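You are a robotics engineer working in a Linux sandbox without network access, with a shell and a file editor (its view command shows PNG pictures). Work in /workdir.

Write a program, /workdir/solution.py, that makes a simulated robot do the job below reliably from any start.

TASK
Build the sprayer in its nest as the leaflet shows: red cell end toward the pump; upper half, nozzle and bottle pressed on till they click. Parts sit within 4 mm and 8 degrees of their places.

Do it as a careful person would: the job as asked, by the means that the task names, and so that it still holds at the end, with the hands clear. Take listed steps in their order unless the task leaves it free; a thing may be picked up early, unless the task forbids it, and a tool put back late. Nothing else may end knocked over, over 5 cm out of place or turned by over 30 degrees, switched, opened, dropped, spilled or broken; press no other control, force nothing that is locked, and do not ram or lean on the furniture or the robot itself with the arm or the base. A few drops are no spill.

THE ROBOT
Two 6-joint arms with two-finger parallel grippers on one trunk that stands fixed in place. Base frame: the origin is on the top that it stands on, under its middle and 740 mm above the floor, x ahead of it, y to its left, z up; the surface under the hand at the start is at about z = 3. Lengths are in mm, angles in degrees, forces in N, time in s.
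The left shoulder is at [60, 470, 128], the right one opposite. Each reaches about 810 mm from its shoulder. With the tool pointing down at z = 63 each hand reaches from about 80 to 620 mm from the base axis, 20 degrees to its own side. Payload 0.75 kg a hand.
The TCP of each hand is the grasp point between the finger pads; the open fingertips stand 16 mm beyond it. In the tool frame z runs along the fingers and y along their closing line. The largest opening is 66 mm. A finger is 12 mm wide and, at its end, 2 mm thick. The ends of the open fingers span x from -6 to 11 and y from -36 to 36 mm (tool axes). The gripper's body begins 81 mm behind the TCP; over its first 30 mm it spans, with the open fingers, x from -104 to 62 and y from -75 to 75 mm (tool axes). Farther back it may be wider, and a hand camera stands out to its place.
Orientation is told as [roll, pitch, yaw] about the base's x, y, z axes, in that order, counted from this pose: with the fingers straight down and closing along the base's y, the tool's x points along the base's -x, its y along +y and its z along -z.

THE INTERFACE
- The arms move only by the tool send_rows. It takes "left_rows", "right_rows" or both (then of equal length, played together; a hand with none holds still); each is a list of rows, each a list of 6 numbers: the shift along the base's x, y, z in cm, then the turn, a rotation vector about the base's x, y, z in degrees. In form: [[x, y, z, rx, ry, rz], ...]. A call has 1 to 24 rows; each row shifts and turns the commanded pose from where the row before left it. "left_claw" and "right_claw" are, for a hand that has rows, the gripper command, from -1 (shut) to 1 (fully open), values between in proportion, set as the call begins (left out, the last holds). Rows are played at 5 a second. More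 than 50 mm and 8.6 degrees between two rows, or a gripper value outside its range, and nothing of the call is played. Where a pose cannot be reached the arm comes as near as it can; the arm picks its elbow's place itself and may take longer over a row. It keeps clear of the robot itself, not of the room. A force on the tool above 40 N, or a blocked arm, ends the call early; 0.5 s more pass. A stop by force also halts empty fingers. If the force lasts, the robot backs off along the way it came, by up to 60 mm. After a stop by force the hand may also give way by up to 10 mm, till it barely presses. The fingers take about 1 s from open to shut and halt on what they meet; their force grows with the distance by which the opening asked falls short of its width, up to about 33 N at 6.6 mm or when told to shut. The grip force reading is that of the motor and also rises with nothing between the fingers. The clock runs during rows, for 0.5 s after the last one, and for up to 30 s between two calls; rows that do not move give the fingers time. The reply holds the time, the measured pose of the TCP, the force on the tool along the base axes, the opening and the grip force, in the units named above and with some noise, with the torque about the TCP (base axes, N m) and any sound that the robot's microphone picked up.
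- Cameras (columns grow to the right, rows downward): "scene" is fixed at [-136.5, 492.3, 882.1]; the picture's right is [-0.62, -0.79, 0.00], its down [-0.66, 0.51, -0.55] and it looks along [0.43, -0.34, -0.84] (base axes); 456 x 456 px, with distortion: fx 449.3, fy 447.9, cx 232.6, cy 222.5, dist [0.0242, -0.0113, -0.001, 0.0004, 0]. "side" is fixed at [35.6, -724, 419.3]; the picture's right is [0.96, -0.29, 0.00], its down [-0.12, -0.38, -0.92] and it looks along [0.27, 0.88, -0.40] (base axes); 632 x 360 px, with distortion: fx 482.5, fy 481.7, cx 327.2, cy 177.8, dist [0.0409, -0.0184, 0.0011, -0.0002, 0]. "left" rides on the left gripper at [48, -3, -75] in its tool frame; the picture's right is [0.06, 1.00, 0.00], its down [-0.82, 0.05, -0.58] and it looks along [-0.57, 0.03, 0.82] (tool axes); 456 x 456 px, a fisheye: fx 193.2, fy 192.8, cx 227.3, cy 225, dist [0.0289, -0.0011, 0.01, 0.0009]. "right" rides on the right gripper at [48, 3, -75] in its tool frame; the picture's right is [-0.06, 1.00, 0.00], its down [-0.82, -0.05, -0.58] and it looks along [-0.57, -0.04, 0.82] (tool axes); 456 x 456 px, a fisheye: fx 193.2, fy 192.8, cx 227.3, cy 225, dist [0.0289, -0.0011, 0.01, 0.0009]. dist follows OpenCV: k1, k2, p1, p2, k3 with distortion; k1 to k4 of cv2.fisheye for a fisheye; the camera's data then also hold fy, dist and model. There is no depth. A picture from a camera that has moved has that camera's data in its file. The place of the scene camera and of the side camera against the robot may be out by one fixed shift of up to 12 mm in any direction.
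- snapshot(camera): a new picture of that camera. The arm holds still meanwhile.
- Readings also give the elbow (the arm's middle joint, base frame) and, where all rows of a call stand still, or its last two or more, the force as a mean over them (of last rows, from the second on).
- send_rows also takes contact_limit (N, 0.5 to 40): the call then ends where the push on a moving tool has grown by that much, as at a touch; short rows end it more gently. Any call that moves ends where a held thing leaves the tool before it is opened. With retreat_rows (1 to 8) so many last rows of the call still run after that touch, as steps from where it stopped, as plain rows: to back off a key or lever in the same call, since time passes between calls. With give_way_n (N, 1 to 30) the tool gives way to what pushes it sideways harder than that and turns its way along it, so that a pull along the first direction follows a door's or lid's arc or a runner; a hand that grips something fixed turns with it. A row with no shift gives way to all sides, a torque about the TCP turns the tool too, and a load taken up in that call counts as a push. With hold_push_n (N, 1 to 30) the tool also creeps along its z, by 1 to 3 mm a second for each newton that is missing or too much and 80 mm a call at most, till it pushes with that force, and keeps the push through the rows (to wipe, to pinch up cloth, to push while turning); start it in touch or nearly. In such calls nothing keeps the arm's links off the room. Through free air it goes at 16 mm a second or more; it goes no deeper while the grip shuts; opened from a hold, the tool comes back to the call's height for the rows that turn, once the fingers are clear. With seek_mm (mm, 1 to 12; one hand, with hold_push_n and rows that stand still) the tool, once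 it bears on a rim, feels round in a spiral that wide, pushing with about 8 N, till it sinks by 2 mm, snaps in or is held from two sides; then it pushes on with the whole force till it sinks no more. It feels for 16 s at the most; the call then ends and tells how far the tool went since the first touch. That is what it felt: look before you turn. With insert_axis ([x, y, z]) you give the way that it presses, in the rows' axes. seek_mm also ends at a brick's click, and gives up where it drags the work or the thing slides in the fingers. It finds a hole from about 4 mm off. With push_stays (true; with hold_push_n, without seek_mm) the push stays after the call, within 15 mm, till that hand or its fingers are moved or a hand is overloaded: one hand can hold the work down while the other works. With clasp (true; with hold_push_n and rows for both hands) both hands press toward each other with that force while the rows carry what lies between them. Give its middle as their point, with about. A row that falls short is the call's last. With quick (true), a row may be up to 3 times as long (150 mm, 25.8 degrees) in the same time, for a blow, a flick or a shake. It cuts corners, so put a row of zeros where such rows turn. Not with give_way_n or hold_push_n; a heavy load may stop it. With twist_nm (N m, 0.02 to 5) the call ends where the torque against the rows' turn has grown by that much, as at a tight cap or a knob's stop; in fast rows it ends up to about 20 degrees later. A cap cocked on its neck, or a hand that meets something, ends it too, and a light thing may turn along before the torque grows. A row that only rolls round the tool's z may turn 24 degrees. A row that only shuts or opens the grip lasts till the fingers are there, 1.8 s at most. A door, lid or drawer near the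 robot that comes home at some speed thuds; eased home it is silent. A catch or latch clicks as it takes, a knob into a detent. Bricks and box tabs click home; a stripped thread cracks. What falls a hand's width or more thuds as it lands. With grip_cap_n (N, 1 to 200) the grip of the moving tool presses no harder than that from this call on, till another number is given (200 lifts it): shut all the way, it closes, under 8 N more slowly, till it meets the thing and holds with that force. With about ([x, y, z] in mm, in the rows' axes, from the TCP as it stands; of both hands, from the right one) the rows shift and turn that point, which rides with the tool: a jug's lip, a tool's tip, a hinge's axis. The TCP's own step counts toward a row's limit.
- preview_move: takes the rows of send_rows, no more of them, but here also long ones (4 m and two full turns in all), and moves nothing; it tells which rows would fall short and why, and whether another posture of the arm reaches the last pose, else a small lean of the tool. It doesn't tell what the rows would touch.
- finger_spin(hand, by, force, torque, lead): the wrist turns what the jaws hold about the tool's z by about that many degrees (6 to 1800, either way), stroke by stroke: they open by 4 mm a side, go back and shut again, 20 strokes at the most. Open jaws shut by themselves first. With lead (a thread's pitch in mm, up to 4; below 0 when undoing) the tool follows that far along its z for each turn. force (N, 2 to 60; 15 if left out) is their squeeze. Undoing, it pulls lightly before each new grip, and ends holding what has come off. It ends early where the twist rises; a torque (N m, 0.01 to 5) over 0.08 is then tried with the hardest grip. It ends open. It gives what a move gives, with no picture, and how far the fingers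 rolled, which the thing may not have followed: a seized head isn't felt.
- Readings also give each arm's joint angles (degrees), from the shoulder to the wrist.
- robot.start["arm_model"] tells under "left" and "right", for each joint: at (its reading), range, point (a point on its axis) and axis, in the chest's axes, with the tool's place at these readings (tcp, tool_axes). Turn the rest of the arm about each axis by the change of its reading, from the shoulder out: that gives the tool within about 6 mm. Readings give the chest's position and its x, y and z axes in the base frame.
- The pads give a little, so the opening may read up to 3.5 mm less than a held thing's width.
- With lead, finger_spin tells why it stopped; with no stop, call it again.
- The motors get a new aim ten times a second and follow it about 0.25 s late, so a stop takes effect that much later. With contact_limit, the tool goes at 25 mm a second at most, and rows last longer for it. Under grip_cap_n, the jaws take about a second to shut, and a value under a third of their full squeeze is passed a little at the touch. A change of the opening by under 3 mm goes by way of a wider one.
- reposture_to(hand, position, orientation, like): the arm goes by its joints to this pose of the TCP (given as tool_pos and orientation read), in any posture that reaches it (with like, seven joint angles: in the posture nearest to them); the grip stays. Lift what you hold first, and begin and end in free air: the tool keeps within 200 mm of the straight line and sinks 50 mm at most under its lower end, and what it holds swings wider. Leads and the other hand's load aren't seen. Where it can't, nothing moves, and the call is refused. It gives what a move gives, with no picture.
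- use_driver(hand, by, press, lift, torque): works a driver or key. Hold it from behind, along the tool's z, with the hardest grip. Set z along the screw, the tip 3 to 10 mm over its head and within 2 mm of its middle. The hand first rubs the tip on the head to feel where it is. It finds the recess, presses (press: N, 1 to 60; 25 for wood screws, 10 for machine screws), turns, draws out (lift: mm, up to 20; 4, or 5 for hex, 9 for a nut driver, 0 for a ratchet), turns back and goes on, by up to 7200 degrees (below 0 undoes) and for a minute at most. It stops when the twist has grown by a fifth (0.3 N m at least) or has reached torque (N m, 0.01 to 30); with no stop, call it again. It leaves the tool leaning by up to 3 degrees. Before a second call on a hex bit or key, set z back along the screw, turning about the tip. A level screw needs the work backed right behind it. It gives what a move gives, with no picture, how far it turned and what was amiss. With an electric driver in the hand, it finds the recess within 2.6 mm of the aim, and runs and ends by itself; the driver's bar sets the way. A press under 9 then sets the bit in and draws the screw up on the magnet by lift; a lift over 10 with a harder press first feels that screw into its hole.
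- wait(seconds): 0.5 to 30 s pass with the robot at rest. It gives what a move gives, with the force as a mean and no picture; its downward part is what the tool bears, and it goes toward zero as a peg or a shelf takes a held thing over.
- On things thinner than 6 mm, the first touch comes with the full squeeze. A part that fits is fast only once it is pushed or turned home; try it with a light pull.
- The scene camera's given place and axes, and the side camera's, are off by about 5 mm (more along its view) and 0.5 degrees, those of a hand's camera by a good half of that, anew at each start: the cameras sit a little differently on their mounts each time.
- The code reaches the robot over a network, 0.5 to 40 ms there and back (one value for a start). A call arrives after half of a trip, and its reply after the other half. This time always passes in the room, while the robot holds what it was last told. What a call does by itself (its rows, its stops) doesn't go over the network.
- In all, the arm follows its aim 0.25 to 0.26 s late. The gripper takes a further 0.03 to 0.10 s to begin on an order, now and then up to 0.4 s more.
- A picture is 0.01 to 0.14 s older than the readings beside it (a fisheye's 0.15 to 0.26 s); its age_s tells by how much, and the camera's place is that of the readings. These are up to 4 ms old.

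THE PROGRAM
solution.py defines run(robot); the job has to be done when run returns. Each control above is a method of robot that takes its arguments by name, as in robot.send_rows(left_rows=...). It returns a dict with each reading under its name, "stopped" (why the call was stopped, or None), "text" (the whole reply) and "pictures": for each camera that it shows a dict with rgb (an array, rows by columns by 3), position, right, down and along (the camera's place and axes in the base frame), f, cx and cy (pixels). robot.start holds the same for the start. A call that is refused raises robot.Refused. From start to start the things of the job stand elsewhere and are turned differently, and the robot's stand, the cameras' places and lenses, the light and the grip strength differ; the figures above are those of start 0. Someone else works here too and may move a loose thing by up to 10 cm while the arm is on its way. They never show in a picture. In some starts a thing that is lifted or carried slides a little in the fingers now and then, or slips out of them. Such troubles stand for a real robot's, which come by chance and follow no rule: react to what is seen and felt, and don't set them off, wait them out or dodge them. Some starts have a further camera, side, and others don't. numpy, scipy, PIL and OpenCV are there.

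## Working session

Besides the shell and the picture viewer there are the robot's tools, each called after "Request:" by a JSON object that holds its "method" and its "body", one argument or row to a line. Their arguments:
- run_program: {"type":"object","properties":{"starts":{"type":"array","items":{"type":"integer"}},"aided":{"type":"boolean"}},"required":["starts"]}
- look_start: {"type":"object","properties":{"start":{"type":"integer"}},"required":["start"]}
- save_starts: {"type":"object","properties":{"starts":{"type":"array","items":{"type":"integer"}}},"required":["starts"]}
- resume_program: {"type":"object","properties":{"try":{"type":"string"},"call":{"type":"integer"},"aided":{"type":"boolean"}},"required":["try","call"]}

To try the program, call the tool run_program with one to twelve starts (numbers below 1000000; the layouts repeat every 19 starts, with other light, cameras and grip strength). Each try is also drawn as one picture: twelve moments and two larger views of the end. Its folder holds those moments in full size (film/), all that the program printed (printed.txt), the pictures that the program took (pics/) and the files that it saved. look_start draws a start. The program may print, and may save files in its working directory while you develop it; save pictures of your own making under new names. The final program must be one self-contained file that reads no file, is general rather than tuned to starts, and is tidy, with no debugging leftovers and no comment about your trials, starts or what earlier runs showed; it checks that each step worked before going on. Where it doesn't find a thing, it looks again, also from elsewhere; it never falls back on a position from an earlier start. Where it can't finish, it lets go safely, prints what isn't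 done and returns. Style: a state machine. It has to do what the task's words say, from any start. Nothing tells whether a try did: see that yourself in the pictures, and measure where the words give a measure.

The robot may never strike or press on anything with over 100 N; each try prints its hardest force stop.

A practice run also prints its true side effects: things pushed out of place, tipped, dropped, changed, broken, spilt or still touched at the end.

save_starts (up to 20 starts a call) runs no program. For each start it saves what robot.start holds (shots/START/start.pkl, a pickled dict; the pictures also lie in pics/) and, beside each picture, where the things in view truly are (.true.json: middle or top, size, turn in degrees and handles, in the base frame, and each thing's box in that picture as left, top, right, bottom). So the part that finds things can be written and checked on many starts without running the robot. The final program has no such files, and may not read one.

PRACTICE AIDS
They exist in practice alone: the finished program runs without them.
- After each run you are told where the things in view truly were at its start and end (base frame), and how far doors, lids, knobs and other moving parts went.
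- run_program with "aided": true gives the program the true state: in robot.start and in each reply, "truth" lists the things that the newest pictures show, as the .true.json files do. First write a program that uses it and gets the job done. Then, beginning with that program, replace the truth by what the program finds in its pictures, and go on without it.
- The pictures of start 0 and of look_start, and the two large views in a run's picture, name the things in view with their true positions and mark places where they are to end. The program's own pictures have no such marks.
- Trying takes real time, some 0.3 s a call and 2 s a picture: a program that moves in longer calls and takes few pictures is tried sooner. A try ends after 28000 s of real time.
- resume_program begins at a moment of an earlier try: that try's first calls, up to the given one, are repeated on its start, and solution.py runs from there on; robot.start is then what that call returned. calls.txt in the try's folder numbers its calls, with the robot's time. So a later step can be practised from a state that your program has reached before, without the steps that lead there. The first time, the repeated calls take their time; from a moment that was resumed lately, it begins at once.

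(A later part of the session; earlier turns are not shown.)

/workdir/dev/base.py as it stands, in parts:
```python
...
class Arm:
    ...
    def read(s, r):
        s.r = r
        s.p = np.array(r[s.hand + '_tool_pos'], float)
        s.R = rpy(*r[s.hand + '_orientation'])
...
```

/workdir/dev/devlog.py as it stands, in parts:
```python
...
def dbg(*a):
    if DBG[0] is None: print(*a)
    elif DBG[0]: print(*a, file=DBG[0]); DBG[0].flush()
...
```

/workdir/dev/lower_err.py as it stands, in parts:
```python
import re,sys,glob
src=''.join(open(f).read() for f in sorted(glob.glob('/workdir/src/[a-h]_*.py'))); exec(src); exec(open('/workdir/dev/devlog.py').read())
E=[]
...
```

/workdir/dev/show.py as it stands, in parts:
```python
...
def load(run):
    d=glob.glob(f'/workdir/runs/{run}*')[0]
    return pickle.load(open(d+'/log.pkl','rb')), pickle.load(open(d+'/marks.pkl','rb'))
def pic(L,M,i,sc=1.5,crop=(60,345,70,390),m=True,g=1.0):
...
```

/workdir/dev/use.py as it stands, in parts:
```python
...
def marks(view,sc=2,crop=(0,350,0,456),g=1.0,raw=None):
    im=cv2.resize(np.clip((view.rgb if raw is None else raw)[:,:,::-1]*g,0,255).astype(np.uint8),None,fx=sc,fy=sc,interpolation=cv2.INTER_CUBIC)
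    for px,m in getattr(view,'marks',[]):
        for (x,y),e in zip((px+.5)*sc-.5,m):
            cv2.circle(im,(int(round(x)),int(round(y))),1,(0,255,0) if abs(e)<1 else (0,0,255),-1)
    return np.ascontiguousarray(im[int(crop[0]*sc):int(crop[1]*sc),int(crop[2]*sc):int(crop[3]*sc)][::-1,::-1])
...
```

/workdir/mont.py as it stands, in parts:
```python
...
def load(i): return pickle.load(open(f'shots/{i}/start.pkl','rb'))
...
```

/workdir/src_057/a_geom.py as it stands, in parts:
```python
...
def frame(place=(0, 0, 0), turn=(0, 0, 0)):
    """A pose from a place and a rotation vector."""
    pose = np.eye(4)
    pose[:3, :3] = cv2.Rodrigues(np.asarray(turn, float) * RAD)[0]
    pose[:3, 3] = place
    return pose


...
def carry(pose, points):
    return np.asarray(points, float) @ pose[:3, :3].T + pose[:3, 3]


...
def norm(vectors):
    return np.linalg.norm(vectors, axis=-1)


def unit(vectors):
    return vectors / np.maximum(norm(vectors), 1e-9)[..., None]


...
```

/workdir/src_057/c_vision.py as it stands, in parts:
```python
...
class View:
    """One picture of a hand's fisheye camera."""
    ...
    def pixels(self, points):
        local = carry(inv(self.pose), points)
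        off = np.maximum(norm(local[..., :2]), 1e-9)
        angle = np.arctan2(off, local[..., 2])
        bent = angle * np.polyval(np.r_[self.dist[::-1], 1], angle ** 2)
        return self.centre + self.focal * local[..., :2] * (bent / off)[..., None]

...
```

Request:
{"method": "run_program", "body": {
  "starts": [114,115,116,117,118,119,120,121,122,123,124,132],
  "aided": true
}}

```text
start 114: the program ran to its end; ended at 682 s after 502 calls; force stops 0; side effects: none; picture: runs/057_start114/film.png
truly, at the start (base frame, mm): lower housing half middle [160.0, 267.0, 8.0], turned -68.0 degrees; sprayer pump middle [370.0, -110.0, 12.0], turned -8.0 degrees; purple battery cell middle [309.0, 49.0, 15.0], turned -113.0 degrees; flanged bottle collar middle [230.0, -211.0, 20.0], turned -90.0 degrees; black-keyed switch panel middle [395.0, -174.0, 23.0], turned 0.0 degrees; muzzle plate middle [395.0, -251.0, 23.0], turned 0.0 degrees; upper housing half middle [445.0, 387.0, 10.0], turned -85.0 degrees; spray nozzle middle [334.0, -277.0, 15.0], turned 0.0 degrees; sprayer bottle middle [239.0, -272.0, 24.0], turned -90.0 degrees; sprayer leaflet middle [552.0, -105.0, 133.0], turned -88.0 degrees
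truly, at the end (base frame, mm): lower housing half middle [284.0, 30.0, 18.0], turned -89.0 degrees; sprayer pump middle [343.0, 27.0, 28.0], turned -90.0 degrees; purple battery cell middle [244.0, 110.0, 23.0], turned -90.0 degrees; flanged bottle collar middle [317.0, -28.0, 28.0], turned -90.0 degrees; black-keyed switch panel middle [342.0, 124.0, 28.0], turned 1.0 degrees; muzzle plate middle [344.0, -69.0, 28.0], turned 1.0 degrees; upper housing half middle [283.0, 30.0, 38.0], turned -90.0 degrees; spray nozzle middle [344.0, -78.0, 28.0], turned 0.0 degrees; sprayer bottle middle [271.0, -28.0, 27.0], turned -90.0 degrees; sprayer leaflet middle [552.0, -105.0, 133.0], turned -88.0 degrees
The sprayer is built.

start 115: the program ran to its end; ended at 708 s after 533 calls; force stops 0; side effects: none; picture: runs/057_start115/film.png
truly, at the start (base frame, mm): lower housing half middle [142.0, 186.0, 8.0], turned -64.0 degrees; sprayer pump middle [96.0, -175.0, 12.0], turned 114.0 degrees; purple battery cell middle [303.0, -473.0, 7.0], turned -128.0 degrees; flanged bottle collar middle [230.0, -261.0, 20.0], turned -90.0 degrees; black-keyed switch panel middle [395.0, -224.0, 23.0], turned 0.0 degrees; muzzle plate middle [395.0, -301.0, 23.0], turned 0.0 degrees; upper housing half middle [470.0, 399.0, 10.0], turned 76.0 degrees; spray nozzle middle [334.0, -327.0, 15.0], turned 0.0 degrees; sprayer bottle middle [239.0, -322.0, 24.0], turned -90.0 degrees; sprayer leaflet middle [560.0, -90.0, 133.0], turned -92.0 degrees
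truly, at the end (base frame, mm): lower housing half middle [284.0, -20.0, 18.0], turned -89.0 degrees; purple battery cell middle [242.0, 59.0, 23.0], turned -90.0 degrees; flanged bottle collar middle [317.0, -77.0, 28.0], turned -91.0 degrees; black-keyed switch panel middle [342.0, 75.0, 28.0], turned 1.0 degrees; muzzle plate middle [344.0, -118.0, 28.0], turned 1.0 degrees; upper housing half middle [283.0, -20.0, 38.0], turned -90.0 degrees; spray nozzle middle [344.0, -127.0, 27.0], turned 1.0 degrees; sprayer bottle middle [271.0, -77.0, 27.0], turned -91.0 degrees; sprayer leaflet middle [560.0, -90.0, 133.0], turned -92.0 degrees
Setback: a latch has come undone
The sprayer is built.

start 116: the program ran to its end; ended at 796 s after 617 calls; force stops 0; side effects: none; picture: runs/057_start116/film.png
truly, at the start (base frame, mm): lower housing half middle [178.0, 266.0, 8.0], turned -66.0 degrees; sprayer pump middle [124.0, -123.0, 12.0], turned 116.0 degrees; purple battery cell middle [299.0, 99.0, 15.0], turned 109.0 degrees; flanged bottle collar middle [230.0, -261.0, 20.0], turned -90.0 degrees; black-keyed switch panel middle [395.0, -224.0, 23.0], turned 0.0 degrees; muzzle plate middle [395.0, -301.0, 23.0], turned 0.0 degrees; upper housing half middle [491.0, 354.0, 10.0], turned 136.0 degrees; spray nozzle middle [334.0, -327.0, 15.0], turned 0.0 degrees; sprayer bottle middle [239.0, -322.0, 24.0], turned -90.0 degrees; sprayer leaflet middle [574.0, -178.0, 133.0], turned -92.0 degrees
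truly, at the end (base frame, mm): lower housing half middle [284.0, -20.0, 18.0], turned -89.0 degrees; sprayer pump middle [343.0, -22.0, 28.0], turned -89.0 degrees; purple battery cell middle [244.0, 59.0, 23.0], turned -89.0 degrees; flanged bottle collar middle [317.0, -78.0, 28.0], turned -90.0 degrees; black-keyed switch panel middle [342.0, 75.0, 28.0], turned 1.0 degrees; muzzle plate middle [345.0, -119.0, 28.0], turned 1.0 degrees; upper housing half middle [284.0, -20.0, 38.0], turned -89.0 degrees; spray nozzle middle [345.0, -127.0, 27.0], turned 0.0 degrees; sprayer bottle middle [271.0, -77.0, 27.0], turned -90.0 degrees; sprayer leaflet middle [574.0, -178.0, 133.0], turned -92.0 degrees
truly, parts that move: door lever turns from 0 (shut) to 40 (open) degrees: -0 at the start, -0 to -0 on the way, -0 at the end
Setback: the lower half has left its seat
Setback: the muzzle plate does not go down into its groove
The sprayer is built.

start 117: the program ran to its end; ended at 637 s after 468 calls; force stops 0; side effects: none; picture: runs/057_start117/film.png
truly, at the start (base frame, mm): lower housing half middle [207.0, 248.0, 8.0], turned -96.0 degrees; sprayer pump middle [154.0, -172.0, 18.0], turned 110.0 degrees; purple battery cell middle [276.0, -406.0, 7.0], turned -86.0 degrees; flanged bottle collar middle [130.0, -261.0, 20.0], turned -90.0 degrees; black-keyed switch panel middle [295.0, -225.0, 23.0], turned 0.0 degrees; muzzle plate middle [295.0, -301.0, 23.0], turned 0.0 degrees; upper housing half middle [448.0, 301.0, 10.0], turned 175.0 degrees; spray nozzle middle [234.0, -327.0, 15.0], turned 0.0 degrees; sprayer bottle middle [139.0, -322.0, 24.0], turned -90.0 degrees; sprayer leaflet middle [468.0, -129.0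, 133.0], turned -93.0 degrees
truly, at the end (base frame, mm): lower housing half middle [184.0, -20.0, 18.0], turned -89.0 degrees; sprayer pump middle [243.0, -24.0, 28.0], turned -89.0 degrees; purple battery cell middle [143.0, 61.0, 23.0], turned -91.0 degrees; flanged bottle collar middle [217.0, -77.0, 28.0], turned -90.0 degrees; black-keyed switch panel middle [242.0, 74.0, 28.0], turned 1.0 degrees; muzzle plate middle [244.0, -118.0, 28.0], turned 1.0 degrees; upper housing half middle [183.0, -20.0, 38.0], turned -90.0 degrees; spray nozzle middle [244.0, -128.0, 27.0], turned -2.0 degrees; sprayer bottle middle [171.0, -77.0, 27.0], turned -90.0 degrees; sprayer leaflet middle [468.0, -129.0, 133.0], turned -93.0 degrees
The sprayer is built.

start 118: the program ran to its end; ended at 597 s after 445 calls; force stops 0; side effects: none; picture: runs/057_start118/film.png
truly, at the start (base frame, mm): lower housing half middle [136.0, 232.0, 8.0], turned -82.0 degrees; sprayer pump middle [136.0, -8.0, 20.0], turned 155.0 degrees; purple battery cell middle [240.0, -54.0, 15.0], turned 10.0 degrees; flanged bottle collar middle [180.0, -261.0, 20.0], turned -90.0 degrees; black-keyed switch panel middle [345.0, -225.0, 23.0], turned 0.0 degrees; muzzle plate middle [345.0, -301.0, 23.0], turned 0.0 degrees; upper housing half middle [389.0, 254.0, 10.0], turned -8.0 degrees; spray nozzle middle [284.0, -327.0, 15.0], turned 0.0 degrees; sprayer bottle middle [189.0, -322.0, 24.0], turned -90.0 degrees; sprayer leaflet middle [513.0, -187.0, 133.0], turned -87.0 degrees
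truly, at the end (base frame, mm): lower housing half middle [234.0, -18.0, 18.0], turned -89.0 degrees; sprayer pump middle [293.0, -20.0, 28.0], turned -89.0 degrees; purple battery cell middle [195.0, 61.0, 23.0], turned -90.0 degrees; flanged bottle collar middle [267.0, -76.0, 28.0], turned -90.0 degrees; black-keyed switch panel middle [292.0, 76.0, 28.0], turned 1.0 degrees; muzzle plate middle [295.0, -117.0, 28.0], turned 1.0 degrees; upper housing half middle [234.0, -18.0, 38.0], turned -90.0 degrees; spray nozzle middle [295.0, -126.0, 28.0], turned -1.0 degrees; sprayer bottle middle [222.0, -76.0, 27.0], turned -90.0 degrees; sprayer leaflet middle [513.0, -187.0, 133.0], turned -87.0 degrees
Setback: the pump is not where it was
The sprayer is built.

start 119: the program ran to its end; ended at 765 s after 535 calls; force stops 0; side effects: none; picture: runs/057_start119/film.png
truly, at the start (base frame, mm): lower housing half middle [367.0, 294.0, 8.0], turned -101.0 degrees; sprayer pump middle [370.0, -22.0, 20.0], turned 140.0 degrees; purple battery cell middle [227.0, -377.0, 7.0], turned 74.0 degrees; flanged bottle collar middle [280.0, -211.0, 20.0], turned -90.0 degrees; black-keyed switch panel middle [445.0, -174.0, 23.0], turned 0.0 degrees; muzzle plate middle [445.0, -251.0, 23.0], turned 0.0 degrees; upper housing half middle [644.0, 303.0, 10.0], turned 29.0 degrees; spray nozzle middle [384.0, -277.0, 15.0], turned 0.0 degrees; sprayer bottle middle [289.0, -272.0, 24.0], turned -90.0 degrees; sprayer leaflet middle [634.0, -70.0, 133.0], turned -90.0 degrees
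truly, at the end (base frame, mm): lower housing half middle [334.0, 30.0, 18.0], turned -89.0 degrees; sprayer pump middle [393.0, 28.0, 28.0], turned -89.0 degrees; purple battery cell middle [294.0, 111.0, 23.0], turned -92.0 degrees; flanged bottle collar middle [367.0, -27.0, 28.0], turned -91.0 degrees; black-keyed switch panel middle [392.0, 125.0, 28.0], turned 1.0 degrees; muzzle plate middle [394.0, -68.0, 28.0], turned 0.0 degrees; upper housing half middle [333.0, 30.0, 38.0], turned -89.0 degrees; spray nozzle middle [394.0, -77.0, 28.0], turned -1.0 degrees; sprayer bottle middle [321.0, -27.0, 27.0], turned -91.0 degrees
Setback: the lower half does not lie in the fingers as it should
The sprayer is built.

start 120: the program ran to its end; ended at 700 s after 530 calls; force stops 0; side effects: none; picture: runs/057_start120/film.png
truly, at the start (base frame, mm): lower housing half middle [172.0, 238.0, 8.0], turned -101.0 degrees; sprayer pump middle [142.0, -83.0, 12.0], turned -90.0 degrees; purple battery cell middle [267.0, -75.0, 15.0], turned -67.0 degrees; flanged bottle collar middle [230.0, -261.0, 20.0], turned -90.0 degrees; black-keyed switch panel middle [395.0, -225.0, 23.0], turned 0.0 degrees; muzzle plate middle [395.0, -301.0, 23.0], turned 0.0 degrees; upper housing half middle [493.0, 312.0, 10.0], turned -157.0 degrees; spray nozzle middle [334.0, -327.0, 15.0], turned 0.0 degrees; sprayer bottle middle [239.0, -322.0, 24.0], turned -90.0 degrees; sprayer leaflet middle [577.0, -99.0, 133.0], turned -91.0 degrees
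truly, at the end (base frame, mm): lower housing half middle [284.0, -20.0, 18.0], turned -89.0 degrees; sprayer pump middle [343.0, -22.0, 28.0], turned -89.0 degrees; purple battery cell middle [243.0, 60.0, 23.0], turned -90.0 degrees; flanged bottle collar middle [317.0, -77.0, 28.0], turned -90.0 degrees; black-keyed switch panel middle [342.0, 74.0, 28.0], turned 1.0 degrees; muzzle plate middle [344.0, -118.0, 28.0], turned 1.0 degrees; upper housing half middle [283.0, -20.0, 38.0], turned -89.0 degrees; spray nozzle middle [345.0, -127.0, 27.0], turned 1.0 degrees; sprayer bottle middle [271.0, -77.0, 27.0], turned -90.0 degrees; sprayer leaflet middle [577.0, -99.0, 133.0], turned -91.0 degrees
The sprayer is built.

start 121: the program ran to its end; ended at 657 s after 489 calls; force stops 0; side effects: none; picture: runs/057_start121/film.png
truly, at the start (base frame, mm): lower housing half middle [104.0, 238.0, 8.0], turned -85.0 degrees; sprayer pump middle [311.0, 57.0, 12.0], turned 91.0 degrees; purple battery cell middle [255.0, 95.0, 15.0], turned 41.0 degrees; flanged bottle collar middle [130.0, -261.0, 20.0], turned -90.0 degrees; black-keyed switch panel middle [295.0, -225.0, 23.0], turned 0.0 degrees; muzzle plate middle [295.0, -301.0, 23.0], turned 0.0 degrees; upper housing half middle [420.0, 294.0, 10.0], turned -71.0 degrees; spray nozzle middle [234.0, -327.0, 15.0], turned 0.0 degrees; sprayer bottle middle [139.0, -322.0, 24.0], turned -90.0 degrees; sprayer leaflet middle [455.0, -165.0, 133.0], turned -90.0 degrees
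truly, at the end (base frame, mm): lower housing half middle [184.0, -20.0, 18.0], turned -89.0 degrees; sprayer pump middle [243.0, -21.0, 28.0], turned -89.0 degrees; purple battery cell middle [145.0, 60.0, 23.0], turned -88.0 degrees; flanged bottle collar middle [217.0, -77.0, 28.0], turned -91.0 degrees; black-keyed switch panel middle [242.0, 74.0, 28.0], turned 1.0 degrees; muzzle plate middle [245.0, -118.0, 28.0], turned 1.0 degrees; upper housing half middle [184.0, -20.0, 38.0], turned -89.0 degrees; spray nozzle middle [245.0, -127.0, 27.0], turned 1.0 degrees; sprayer bottle middle [171.0, -77.0, 27.0], turned -91.0 degrees; sprayer leaflet middle [455.0, -165.0, 133.0], turned -90.0 degrees
The sprayer is built.

start 122: the program ran to its end; ended at 699 s after 506 calls; force stops 0; side effects: none; picture: runs/057_start122/film.png
truly, at the start (base frame, mm): lower housing half middle [203.0, 250.0, 8.0], turned -105.0 degrees; sprayer pump middle [243.0, -83.0, 20.0], turned -33.0 degrees; purple battery cell middle [214.0, 17.0, 15.0], turned 146.0 degrees; flanged bottle collar middle [230.0, -261.0, 20.0], turned -90.0 degrees; black-keyed switch panel middle [395.0, -224.0, 23.0], turned 0.0 degrees; muzzle plate middle [395.0, -301.0, 23.0], turned 0.0 degrees; upper housing half middle [497.0, 308.0, 10.0], turned 134.0 degrees; spray nozzle middle [334.0, -327.0, 15.0], turned 0.0 degrees; sprayer bottle middle [239.0, -322.0, 24.0], turned -90.0 degrees; sprayer leaflet middle [569.0, -91.0, 133.0], turned -87.0 degrees
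truly, at the end (base frame, mm): lower housing half middle [284.0, -20.0, 18.0], turned -89.0 degrees; sprayer pump middle [343.0, -21.0, 28.0], turned -89.0 degrees; purple battery cell middle [245.0, 60.0, 23.0], turned 91.0 degrees; flanged bottle collar middle [317.0, -78.0, 28.0], turned -91.0 degrees; black-keyed switch panel middle [342.0, 74.0, 28.0], turned 1.0 degrees; muzzle plate middle [345.0, -118.0, 28.0], turned 1.0 degrees; upper housing half middle [284.0, -20.0, 38.0], turned -89.0 degrees; spray nozzle middle [345.0, -127.0, 28.0], turned -1.0 degrees; sprayer bottle middle [271.0, -77.0, 27.0], turned -91.0 degrees; sprayer leaflet middle [569.0, -91.0, 133.0], turned -87.0 degrees
Setback: the cell is not where it was
The sprayer is built.

start 123: the program ran to its end; ended at 788 s after 571 calls; force stops 1, the hardest at 46 N; side effects: none; picture: runs/057_start123/film.png
truly, at the start (base frame, mm): lower housing half middle [21.0, 251.0, 8.0], turned -69.0 degrees; sprayer pump middle [149.0, -106.0, 15.0], turned 28.0 degrees; purple battery cell middle [120.0, 7.0, 15.0], turned 76.0 degrees; flanged bottle collar middle [80.0, -211.0, 20.0], turned -90.0 degrees; black-keyed switch panel middle [245.0, -174.0, 23.0], turned 0.0 degrees; muzzle plate middle [245.0, -251.0, 23.0], turned 0.0 degrees; upper housing half middle [351.0, 405.0, 10.0], turned -139.0 degrees; spray nozzle middle [184.0, -277.0, 15.0], turned 0.0 degrees; sprayer bottle middle [89.0, -272.0, 24.0], turned -90.0 degrees; sprayer leaflet middle [424.0, -98.0, 133.0], turned -90.0 degrees
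truly, at the end (base frame, mm): lower housing half middle [134.0, 32.0, 18.0], turned -89.0 degrees; sprayer pump middle [193.0, 30.0, 28.0], turned -89.0 degrees; purple battery cell middle [95.0, 113.0, 23.0], turned -90.0 degrees; flanged bottle collar middle [167.0, -25.0, 28.0], turned -88.0 degrees; black-keyed switch panel middle [191.0, 127.0, 28.0], turned 1.0 degrees; muzzle plate middle [195.0, -66.0, 28.0], turned 1.0 degrees; upper housing half middle [134.0, 32.0, 38.0], turned -89.0 degrees; spray nozzle middle [195.0, -75.0, 28.0], turned 1.0 degrees; sprayer bottle middle [122.0, -26.0, 27.0], turned -89.0 degrees; sprayer leaflet middle [424.0, -98.0, 133.0], turned -90.0 degrees
truly, parts that move: door lever turns from 0 (shut) to 40 (open) degrees: -0 at the start, -0 to -0 on the way, -0 at the end
Setback: the left arm was stopped: stopped in row 2 (left hand): the force on the tool passed its limit at 46 N (the readings are from after the stop); the commanded pose is now the measured one
Setback: the lower half has swung in the fingers
The sprayer is built.

start 124: the program ran to its end; ended at 704 s after 503 calls; force stops 0; side effects: none; picture: runs/057_start124/film.png
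truly, at the start (base frame, mm): lower housing half middle [163.0, 250.0, 8.0], turned -59.0 degrees; sprayer pump middle [345.0, -430.0, 12.0], turned 30.0 degrees; purple battery cell middle [336.0, -168.0, 12.0], turned -40.0 degrees; flanged bottle collar middle [230.0, -261.0, 20.0], turned -90.0 degrees; black-keyed switch panel middle [395.0, -225.0, 23.0], turned 0.0 degrees; muzzle plate middle [395.0, -301.0, 23.0], turned 0.0 degrees; upper housing half middle [482.0, 336.0, 10.0], turned 66.0 degrees; spray nozzle middle [334.0, -327.0, 15.0], turned 0.0 degrees; sprayer bottle middle [239.0, -322.0, 24.0], turned -90.0 degrees; sprayer leaflet middle [559.0, -212.0, 133.0], turned -84.0 degrees
truly, at the end (base frame, mm): lower housing half middle [284.0, -19.0, 18.0], turned -89.0 degrees; sprayer pump middle [343.0, -21.0, 28.0], turned -89.0 degrees; purple battery cell middle [244.0, 60.0, 23.0], turned -89.0 degrees; flanged bottle collar middle [317.0, -77.0, 28.0], turned -90.0 degrees; black-keyed switch panel middle [341.0, 75.0, 28.0], turned 1.0 degrees; muzzle plate middle [345.0, -118.0, 28.0], turned 1.0 degrees; upper housing half middle [284.0, -19.0, 38.0], turned -89.0 degrees; spray nozzle middle [345.0, -127.0, 27.0], turned 2.0 degrees; sprayer bottle middle [271.0, -77.0, 27.0], turned -90.0 degrees; sprayer leaflet middle [559.0, -212.0, 133.0], turned -84.0 degrees
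The sprayer is built.

start 132: the program ran to its end; ended at 675 s after 495 calls; force stops 0; side effects: none; picture: runs/057_start132/film.png
truly, at the start (base frame, mm): lower housing half middle [314.0, 220.0, 8.0], turned -117.0 degrees; sprayer pump middle [424.0, -482.0, 12.0], turned -145.0 degrees; purple battery cell middle [218.0, -239.0, 13.0], turned 59.0 degrees; flanged bottle collar middle [280.0, -311.0, 20.0], turned -90.0 degrees; black-keyed switch panel middle [445.0, -275.0, 23.0], turned 0.0 degrees; muzzle plate middle [445.0, -351.0, 23.0], turned 0.0 degrees; upper housing half middle [590.0, 349.0, 10.0], turned -153.0 degrees; spray nozzle middle [384.0, -377.0, 15.0], turned 0.0 degrees; sprayer bottle middle [289.0, -372.0, 24.0], turned -90.0 degrees; sprayer leaflet middle [605.0, -202.0, 133.0], turned -88.0 degrees
truly, at the end (base frame, mm): lower housing half middle [334.0, -70.0, 18.0], turned -89.0 degrees; sprayer pump middle [393.0, -74.0, 28.0], turned -89.0 degrees; purple battery cell middle [294.0, 11.0, 23.0], turned -90.0 degrees; flanged bottle collar middle [367.0, -127.0, 28.0], turned -90.0 degrees; black-keyed switch panel middle [392.0, 24.0, 28.0], turned 1.0 degrees; muzzle plate middle [394.0, -168.0, 28.0], turned 1.0 degrees; upper housing half middle [333.0, -70.0, 38.0], turned -89.0 degrees; spray nozzle middle [395.0, -177.0, 28.0], turned 1.0 degrees; sprayer bottle middle [321.0, -127.0, 27.0], turned -90.0 degrees; sprayer leaflet middle [605.0, -202.0, 133.0], turned -88.0 degrees
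truly, parts that move: door lever turns from 0 (shut) to 40 (open) degrees: -0 at the start, -0 to -0 on the way, -0 at the end
The sprayer is built.
```

```bash
cd /workdir; grep -n "cell" runs/057_start122/dbg.txt | head -60 | cut -c1-170; python - <<'EOF'
import pickle
L=pickle.load(open('/workdir/runs/057_start122/log.pkl','rb')); last=None
for i,l in enumerate(L):
    for t in l[2].get('truth',[]):
        if 'cell' in t['name']:
            k=(tuple(t['centre']),t['yaw'],t['tilt'])
            if k!=last and l[0]!='send_rows': print(i,k); last=k
EOF
```

```text
25:STATE find cell call 7
29:   guess 10 cell 0.88 [211.  21.  14.] 57 1.00/1.00 mark -2.9
30:   guess 10 cell 0.88 [211.  21.  15.] -123 1.00/1.00 mark 2.9
31:STATE choose cell call 10
32:STATE move_aside cell call 10
33:   plan cell 0.2 left [0 0 0] 9 lean 2 roll 0.0
34:   look 13 l nest 1.00/0.31 cell 1.00/0.94
35:   look 15 l nest 1.00/0.25 cell 0.89/0.97
38:   gripped cell 13.5 [-0.7  0.6  0.3  0.4 -0.3  0. ]
39:   look 24 l nest 1.00/0.32 cell 0.96/0.65
40:STATE park cell call 24
41:   look 27 l cell 0.86/0.67
44:STATE choose cell call 37
83:STATE fetch cell call 79
84:   plan cell 0.2 left [0 0 0] 9 lean 0 roll 0.0
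85:   look 82 l nest 0.53/0.06 lower half 0.67/0.33 cell 0.00/1.00
86:SETBACK the cell is not where it was
87:STATE recover cell call 82
88:STATE inspect cell call 86
90:STATE choose cell call 89
91:STATE find cell call 89
93:   guess 92 cell 0.91 [405. 146.   9.] 75 1.00/1.00 mark 2.7
94:   offset cell [160.3  84.  -13.6   0.   -1.1  75.4] T [406, 142, 7] 165 144 [-3, 17]
95:STATE choose cell call 92
96:STATE fetch cell call 92
97:   plan cell 0.6 left [0 0 0] 9 lean 1 roll 0.0
98:   look 94 l nest 0.31/0.10 lower half 0.70/0.25 cell 0.97/1.00
99:   look 96 l nest 0.05/0.07 lower half 0.58/0.20 cell 0.79/1.00
102:   gripped cell 13.3 [-0.2 -0.1 -1.  -0.4  0.1 -0. ]
103:   look 105 l nest 0.65/0.11 lower half 0.44/0.32 cell 0.73/0.65
104:STATE bed cell call 105
105:   widened cell 0 [0.63 0.65] [0.79 0.63]
106:   look 107 l nest 0.87/0.16 lower half 0.83/0.50 cell 0.79/0.63
107:   widened cell 0 [0.7  0.64] [0.9  0.63]
108:   look 110 l nest 0.90/0.11 lower half 0.77/0.43 cell 0.90/0.63
109:   look 112 l nest 0.71/0.11 lower half 0.77/0.39 cell 0.90/0.64
111:STATE check cell call 117
112:   look 118 l nest 0.90/0.26 lower half 0.81/0.66 cell 0.77/1.00
113:   look 120 l nest 0.72/0.49 lower half 0.76/0.87 cell 0.72/1.00
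114:   offset cell [ 0.1  0.6 -0.5  0.  -1.6 -0.7] T [246, 61, 23] 89 180 [16, 30]
115:STATE choose cell call 120
226:   look 317 r nest 0.95/0.43 lower half 0.78/0.82 cell 1.00/1.00 pump 0.93/1.00 collar 0.88/0.95 muzzle plate 0.71/0.52
227:   offset cell [-0.1  0.9  0.4  0.   0.3 -0.5] T [246, 60, 23] 89 180 [16, 30]
0 ((214.0, 17.0, 15.0), 146.0, 0)
24 ((215.0, 15.0, 58.0), 146.0, 0)
27 ((311.0, 157.0, 39.0), 0.0, 2)
39 ((310.0, 160.0, 7.0), 0.0, 0)
82 ((405.0, 142.0, 7.0), 165.0, 150)
89 ((406.0, 142.0, 7.0), 165.0, 144)
105 ((405.0, 143.0, 58.0), 165.0, 146)
107 ((246.0, 56.0, 58.0), 89.0, 147)
110 ((248.0, 61.0, 35.0), 88.0, 147)
112 ((247.0, 60.0, 30.0), 87.0, 146)
118 ((246.0, 61.0, 23.0), 89.0, 180)
179 ((245.0, 59.0, 23.0), 89.0, 180)
192 ((246.0, 60.0, 23.0), 89.0, 180)
225 ((245.0, 61.0, 23.0), 89.0, 180)
234 ((246.0, 60.0, 23.0), 89.0, 180)
377 ((245.0, 60.0, 23.0), 89.0, 180)
435 ((245.0, 62.0, 23.0), 90.0, 180)
469 ((245.0, 61.0, 23.0), 90.0, 180)
485 ((245.0, 60.0, 23.0), 91.0, 180)
```

```bash
cd /workdir; python - <<'EOF'
import pickle,cv2,numpy as np
L=pickle.load(open('/workdir/runs/057_start122/log.pkl','rb'))
im=list(L[317][2]['pictures'].values())[0]['rgb']
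cv2.imwrite('v.png',cv2.resize(im[40:330,60:400,::-1],None,fx=2,fy=2,interpolation=cv2.INTER_CUBIC))
EOF
```

```text
(no output)
```

View /workdir/v.png

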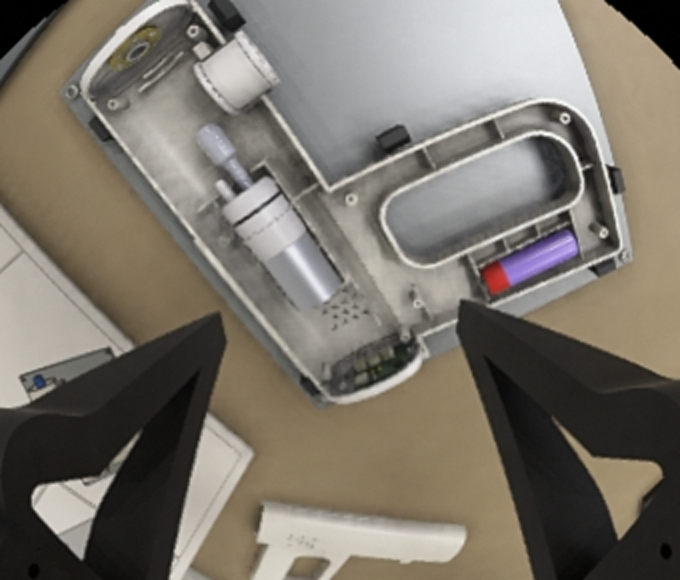

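```bash
cd /workdir; cat > dev/rolls.py <<'EOF'
import pickle,re,glob,sys,numpy as np
for d in sorted(sum([glob.glob('/workdir/runs/'+p) for p in sys.argv[2:]],[])):
    L=pickle.load(open(d+'/log.pkl','rb')); C=pickle.load(open(d+'/cps.pkl','rb')); ks=sorted(C); last=None; o=[]
    for i,l in enumerate(L):
        for t in l[2].get('truth',[]):
            if sys.argv[1] in t['name']:
                if last is None or abs(t['tilt']-last)>7:
                    k=max([k for k in ks if k<i] or [ks[0]]); o.append('%d:%s/%s %d'%(i,C[k]['tag'],dict((a[1],b) for a,b in C[k]['job'][1])['thing'][1][:4],t['tilt'])); last=t['tilt']
    if len(o)>1 or last: print(d.split('/')[-1].replace('_start',' '),*o,sep=' | ')
EOF
python dev/rolls.py pump "05[014578]_*"; python - <<'EOF'
import json,glob
f=sorted(glob.glob('/workdir/shots/*/*.true.json')+glob.glob('/workdir/shots/*/pics/*.true.json'))[0]
for t in json.load(open(f)) if isinstance(json.load(open(f)),list) else json.load(open(f)).get('things',[]):
    if 'pump' in t['name'] or 'cell' in t['name']: print(t)
EOF
```

```text
050 61 | 0:take_bearings/nest 0 | 51:park/pump 9 | 162:bed/pump 1
050 64 | 0:take_bearings/nest 0 | 335:close/uppe 8 | 337:close/uppe 0
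050 66 | 0:take_bearings/nest 55
050 68 | 0:take_bearings/nest 0 | 153:bed/pump 8 | 156:bed/pump 0
050 76 | 0:take_bearings/nest 90
051 80 | 0:take_bearings/nest 0 | 52:park/pump 9 | 148:bed/pump 1
051 85 | 0:take_bearings/nest 55
051 87 | 0:take_bearings/nest 0 | 165:fetch/pump 122
054 104 | 0:take_bearings/nest 55
054 95 | 0:take_bearings/nest 90
055 109 | 0:take_bearings/nest 0 | 200:bed/pump 120
055 111 | 0:take_bearings/nest 0 | 147:bed/pump 30
057 114 | 0:take_bearings/nest 90
057 118 | 0:take_bearings/nest 0 | 48:park/pump 9 | 146:bed/pump 1
057 123 | 0:take_bearings/nest 55
{'name': 'sprayer pump', 'centre': [370.0, -110.0, 12.0], 'size': [94.0, 24.0, 24.0], 'yaw': -8.0, 'tilt': 90, 'foot_top_z': [0.0, 24.0], 'box': [41, 146, 70, 198]}
{'name': 'purple battery cell', 'centre': [309.0, 49.0, 15.0], 'size': [15.0, 50.0, 14.0], 'yaw': -113.0, 'tilt': 0, 'foot_top_z': [8.0, 22.0], 'box': [104, 110, 120, 145]}
```

```bash
cd /workdir; cat > dev/pumpview.py <<'EOF'
import re,sys,glob
src=''.join(open(f).read() for f in sorted(glob.glob('/workdir/src/[a-h]_*.py'))); exec(src); exec(open('/workdir/dev/devlog.py').read())
rows=[]
for run in sys.argv[1:]:
    d='/workdir/runs/'+run; L=pickle.load(open(d+'/log.pkl','rb')); M=pickle.load(open(d+'/marks.pkl','rb')); txt=open(d+'/dbg.txt').read()
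    ids=[int(m[1]) for m in re.finditer(r'   look (\d+) .* pump (?:0\.[6-9]|1\.)',txt)]; ids=[ids[0],ids[1],ids[-2],ids[-1]]; ims=[]
    for i in ids:
        pic=L[i][2]['pictures'][L[i][1]['camera']]; t=next(t for t in L[i][2]['truth'] if 'pump' in t['name'])
        v=View(pic); v.pose=M[i][1]; P=frame(t['centre'],(0,0,t['yaw']))
        x,y=np.meshgrid(np.arange(-25,25,0.14),np.arange(55,-52,-0.14)); g=carry(P,np.dstack([y,x,0*x]))
        im=cv2.remap(pic['rgb'],v.pixels(g).astype(np.float32),None,cv2.INTER_CUBIC)[:380,:,::-1].copy(); cv2.putText(im,'%s %d t%d'%(run[-3:],i,t['tilt']),(3,15),0,0.5,(0,0,255),1); ims.append(im)
    rows.append(np.hstack(ims))
cv2.imwrite('/workdir/v.png',np.vstack(rows))
EOF
python dev/pumpview.py 057_start122 057_start114 057_start123
```

```text
(no output)
```

View /workdir/v.png

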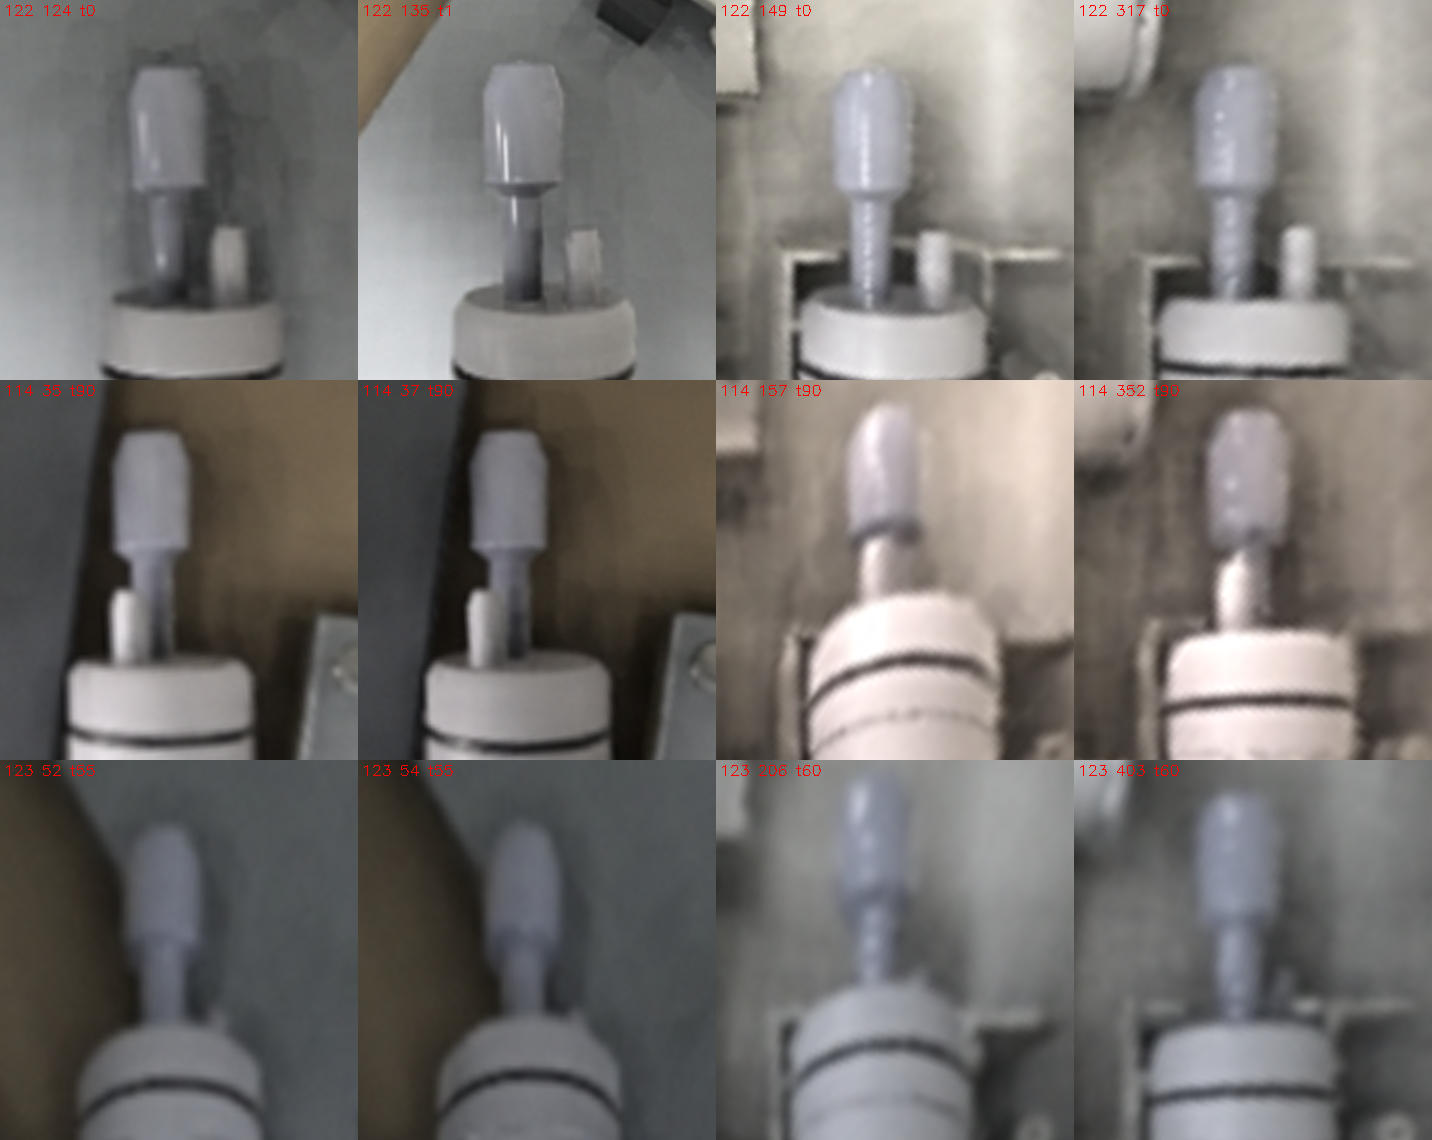

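```bash
cd /workdir; ls pics old 2>/dev/null | head -30; ls runs | head -20 | tr '\n' ' '; ls *.png runs/00*/*.png 2>/dev/null | head -40
```

```text
old:
e.py
exp1.py
exp10.py
exp11.py
exp12.py
exp13.py
exp14.py
exp15.py
exp16.py
exp2.py
exp3.py
exp4.py
exp5.py
exp6.py
exp7.py
exp8.py
exp9.py
m_left_0.png
m_left_12.png
m_right_0.png
m_right_12.png
m_scene_0.png
m_scene_12.png
m_side_0.png
m_side_12.png
mask.png

pics:
003_start6 004_start6 005_start1 006_start1 007_start13 007_start5 007_start6 008_start10 010_start6 011_start6 012_start6 013_start1 014_start1 015_start1 016_start1 017_start1 018_start1 019_start1 020_start1 021_start1 runs/003_start6/film.png
runs/004_start6/film.png
runs/005_start1/film.png
runs/006_start1/film.png
runs/007_start13/film.png
runs/007_start5/film.png
runs/007_start6/film.png
runs/008_start10/film.png
v.png
v2.png
```

```bash
cd /workdir; cat > /tmp/leaf.py <<'EOF'
import re,sys,glob
src=''.join(open(f).read() for f in sorted(glob.glob('/workdir/src/[a-h]_*.py'))); exec(src); exec(open('/workdir/dev/devlog.py').read())
best=[]
for d in glob.glob('/workdir/runs/057_*'):
    L=pickle.load(open(d+'/log.pkl','rb'))
    for i,l in enumerate(L):
        if l[0]=='snapshot':
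            for t in l[2]['truth']:
                if 'leaflet' in t['name']:
                    p=l[2]['pictures'][l[1]['camera']]; to=np.array(t['centre'])+[0,0,20]-p['position']; c=unit(to)@np.array(p['along'])
                    g=cv2.Laplacian(p['rgb'][...,1],cv2.CV_32F).std()
                    if c>0.6: best.append((norm(to)/c,d,i,round(float(g),1),p['rgb']))
    best=sorted(best,key=lambda b:b[0])[:4]
print([b[:4] for b in best])
cv2.imwrite('/workdir/v.png',cv2.resize(np.vstack([np.hstack([b[4][:300] for b in best[k:k+2]]) for k in (0,2)])[...,::-1],None,fx=1.8,fy=1.8,interpolation=cv2.INTER_CUBIC))
EOF
python /tmp/leaf.py
```

```text
[(np.float64(190.23333084445068), '/workdir/runs/057_start123', 4, 15.0), (np.float64(232.54973281857485), '/workdir/runs/057_start115', 14, 23.2), (np.float64(252.4422941430416), '/workdir/runs/057_start132', 13, 14.2), (np.float64(255.2145025453256), '/workdir/runs/057_start132', 23, 13.6)]
```

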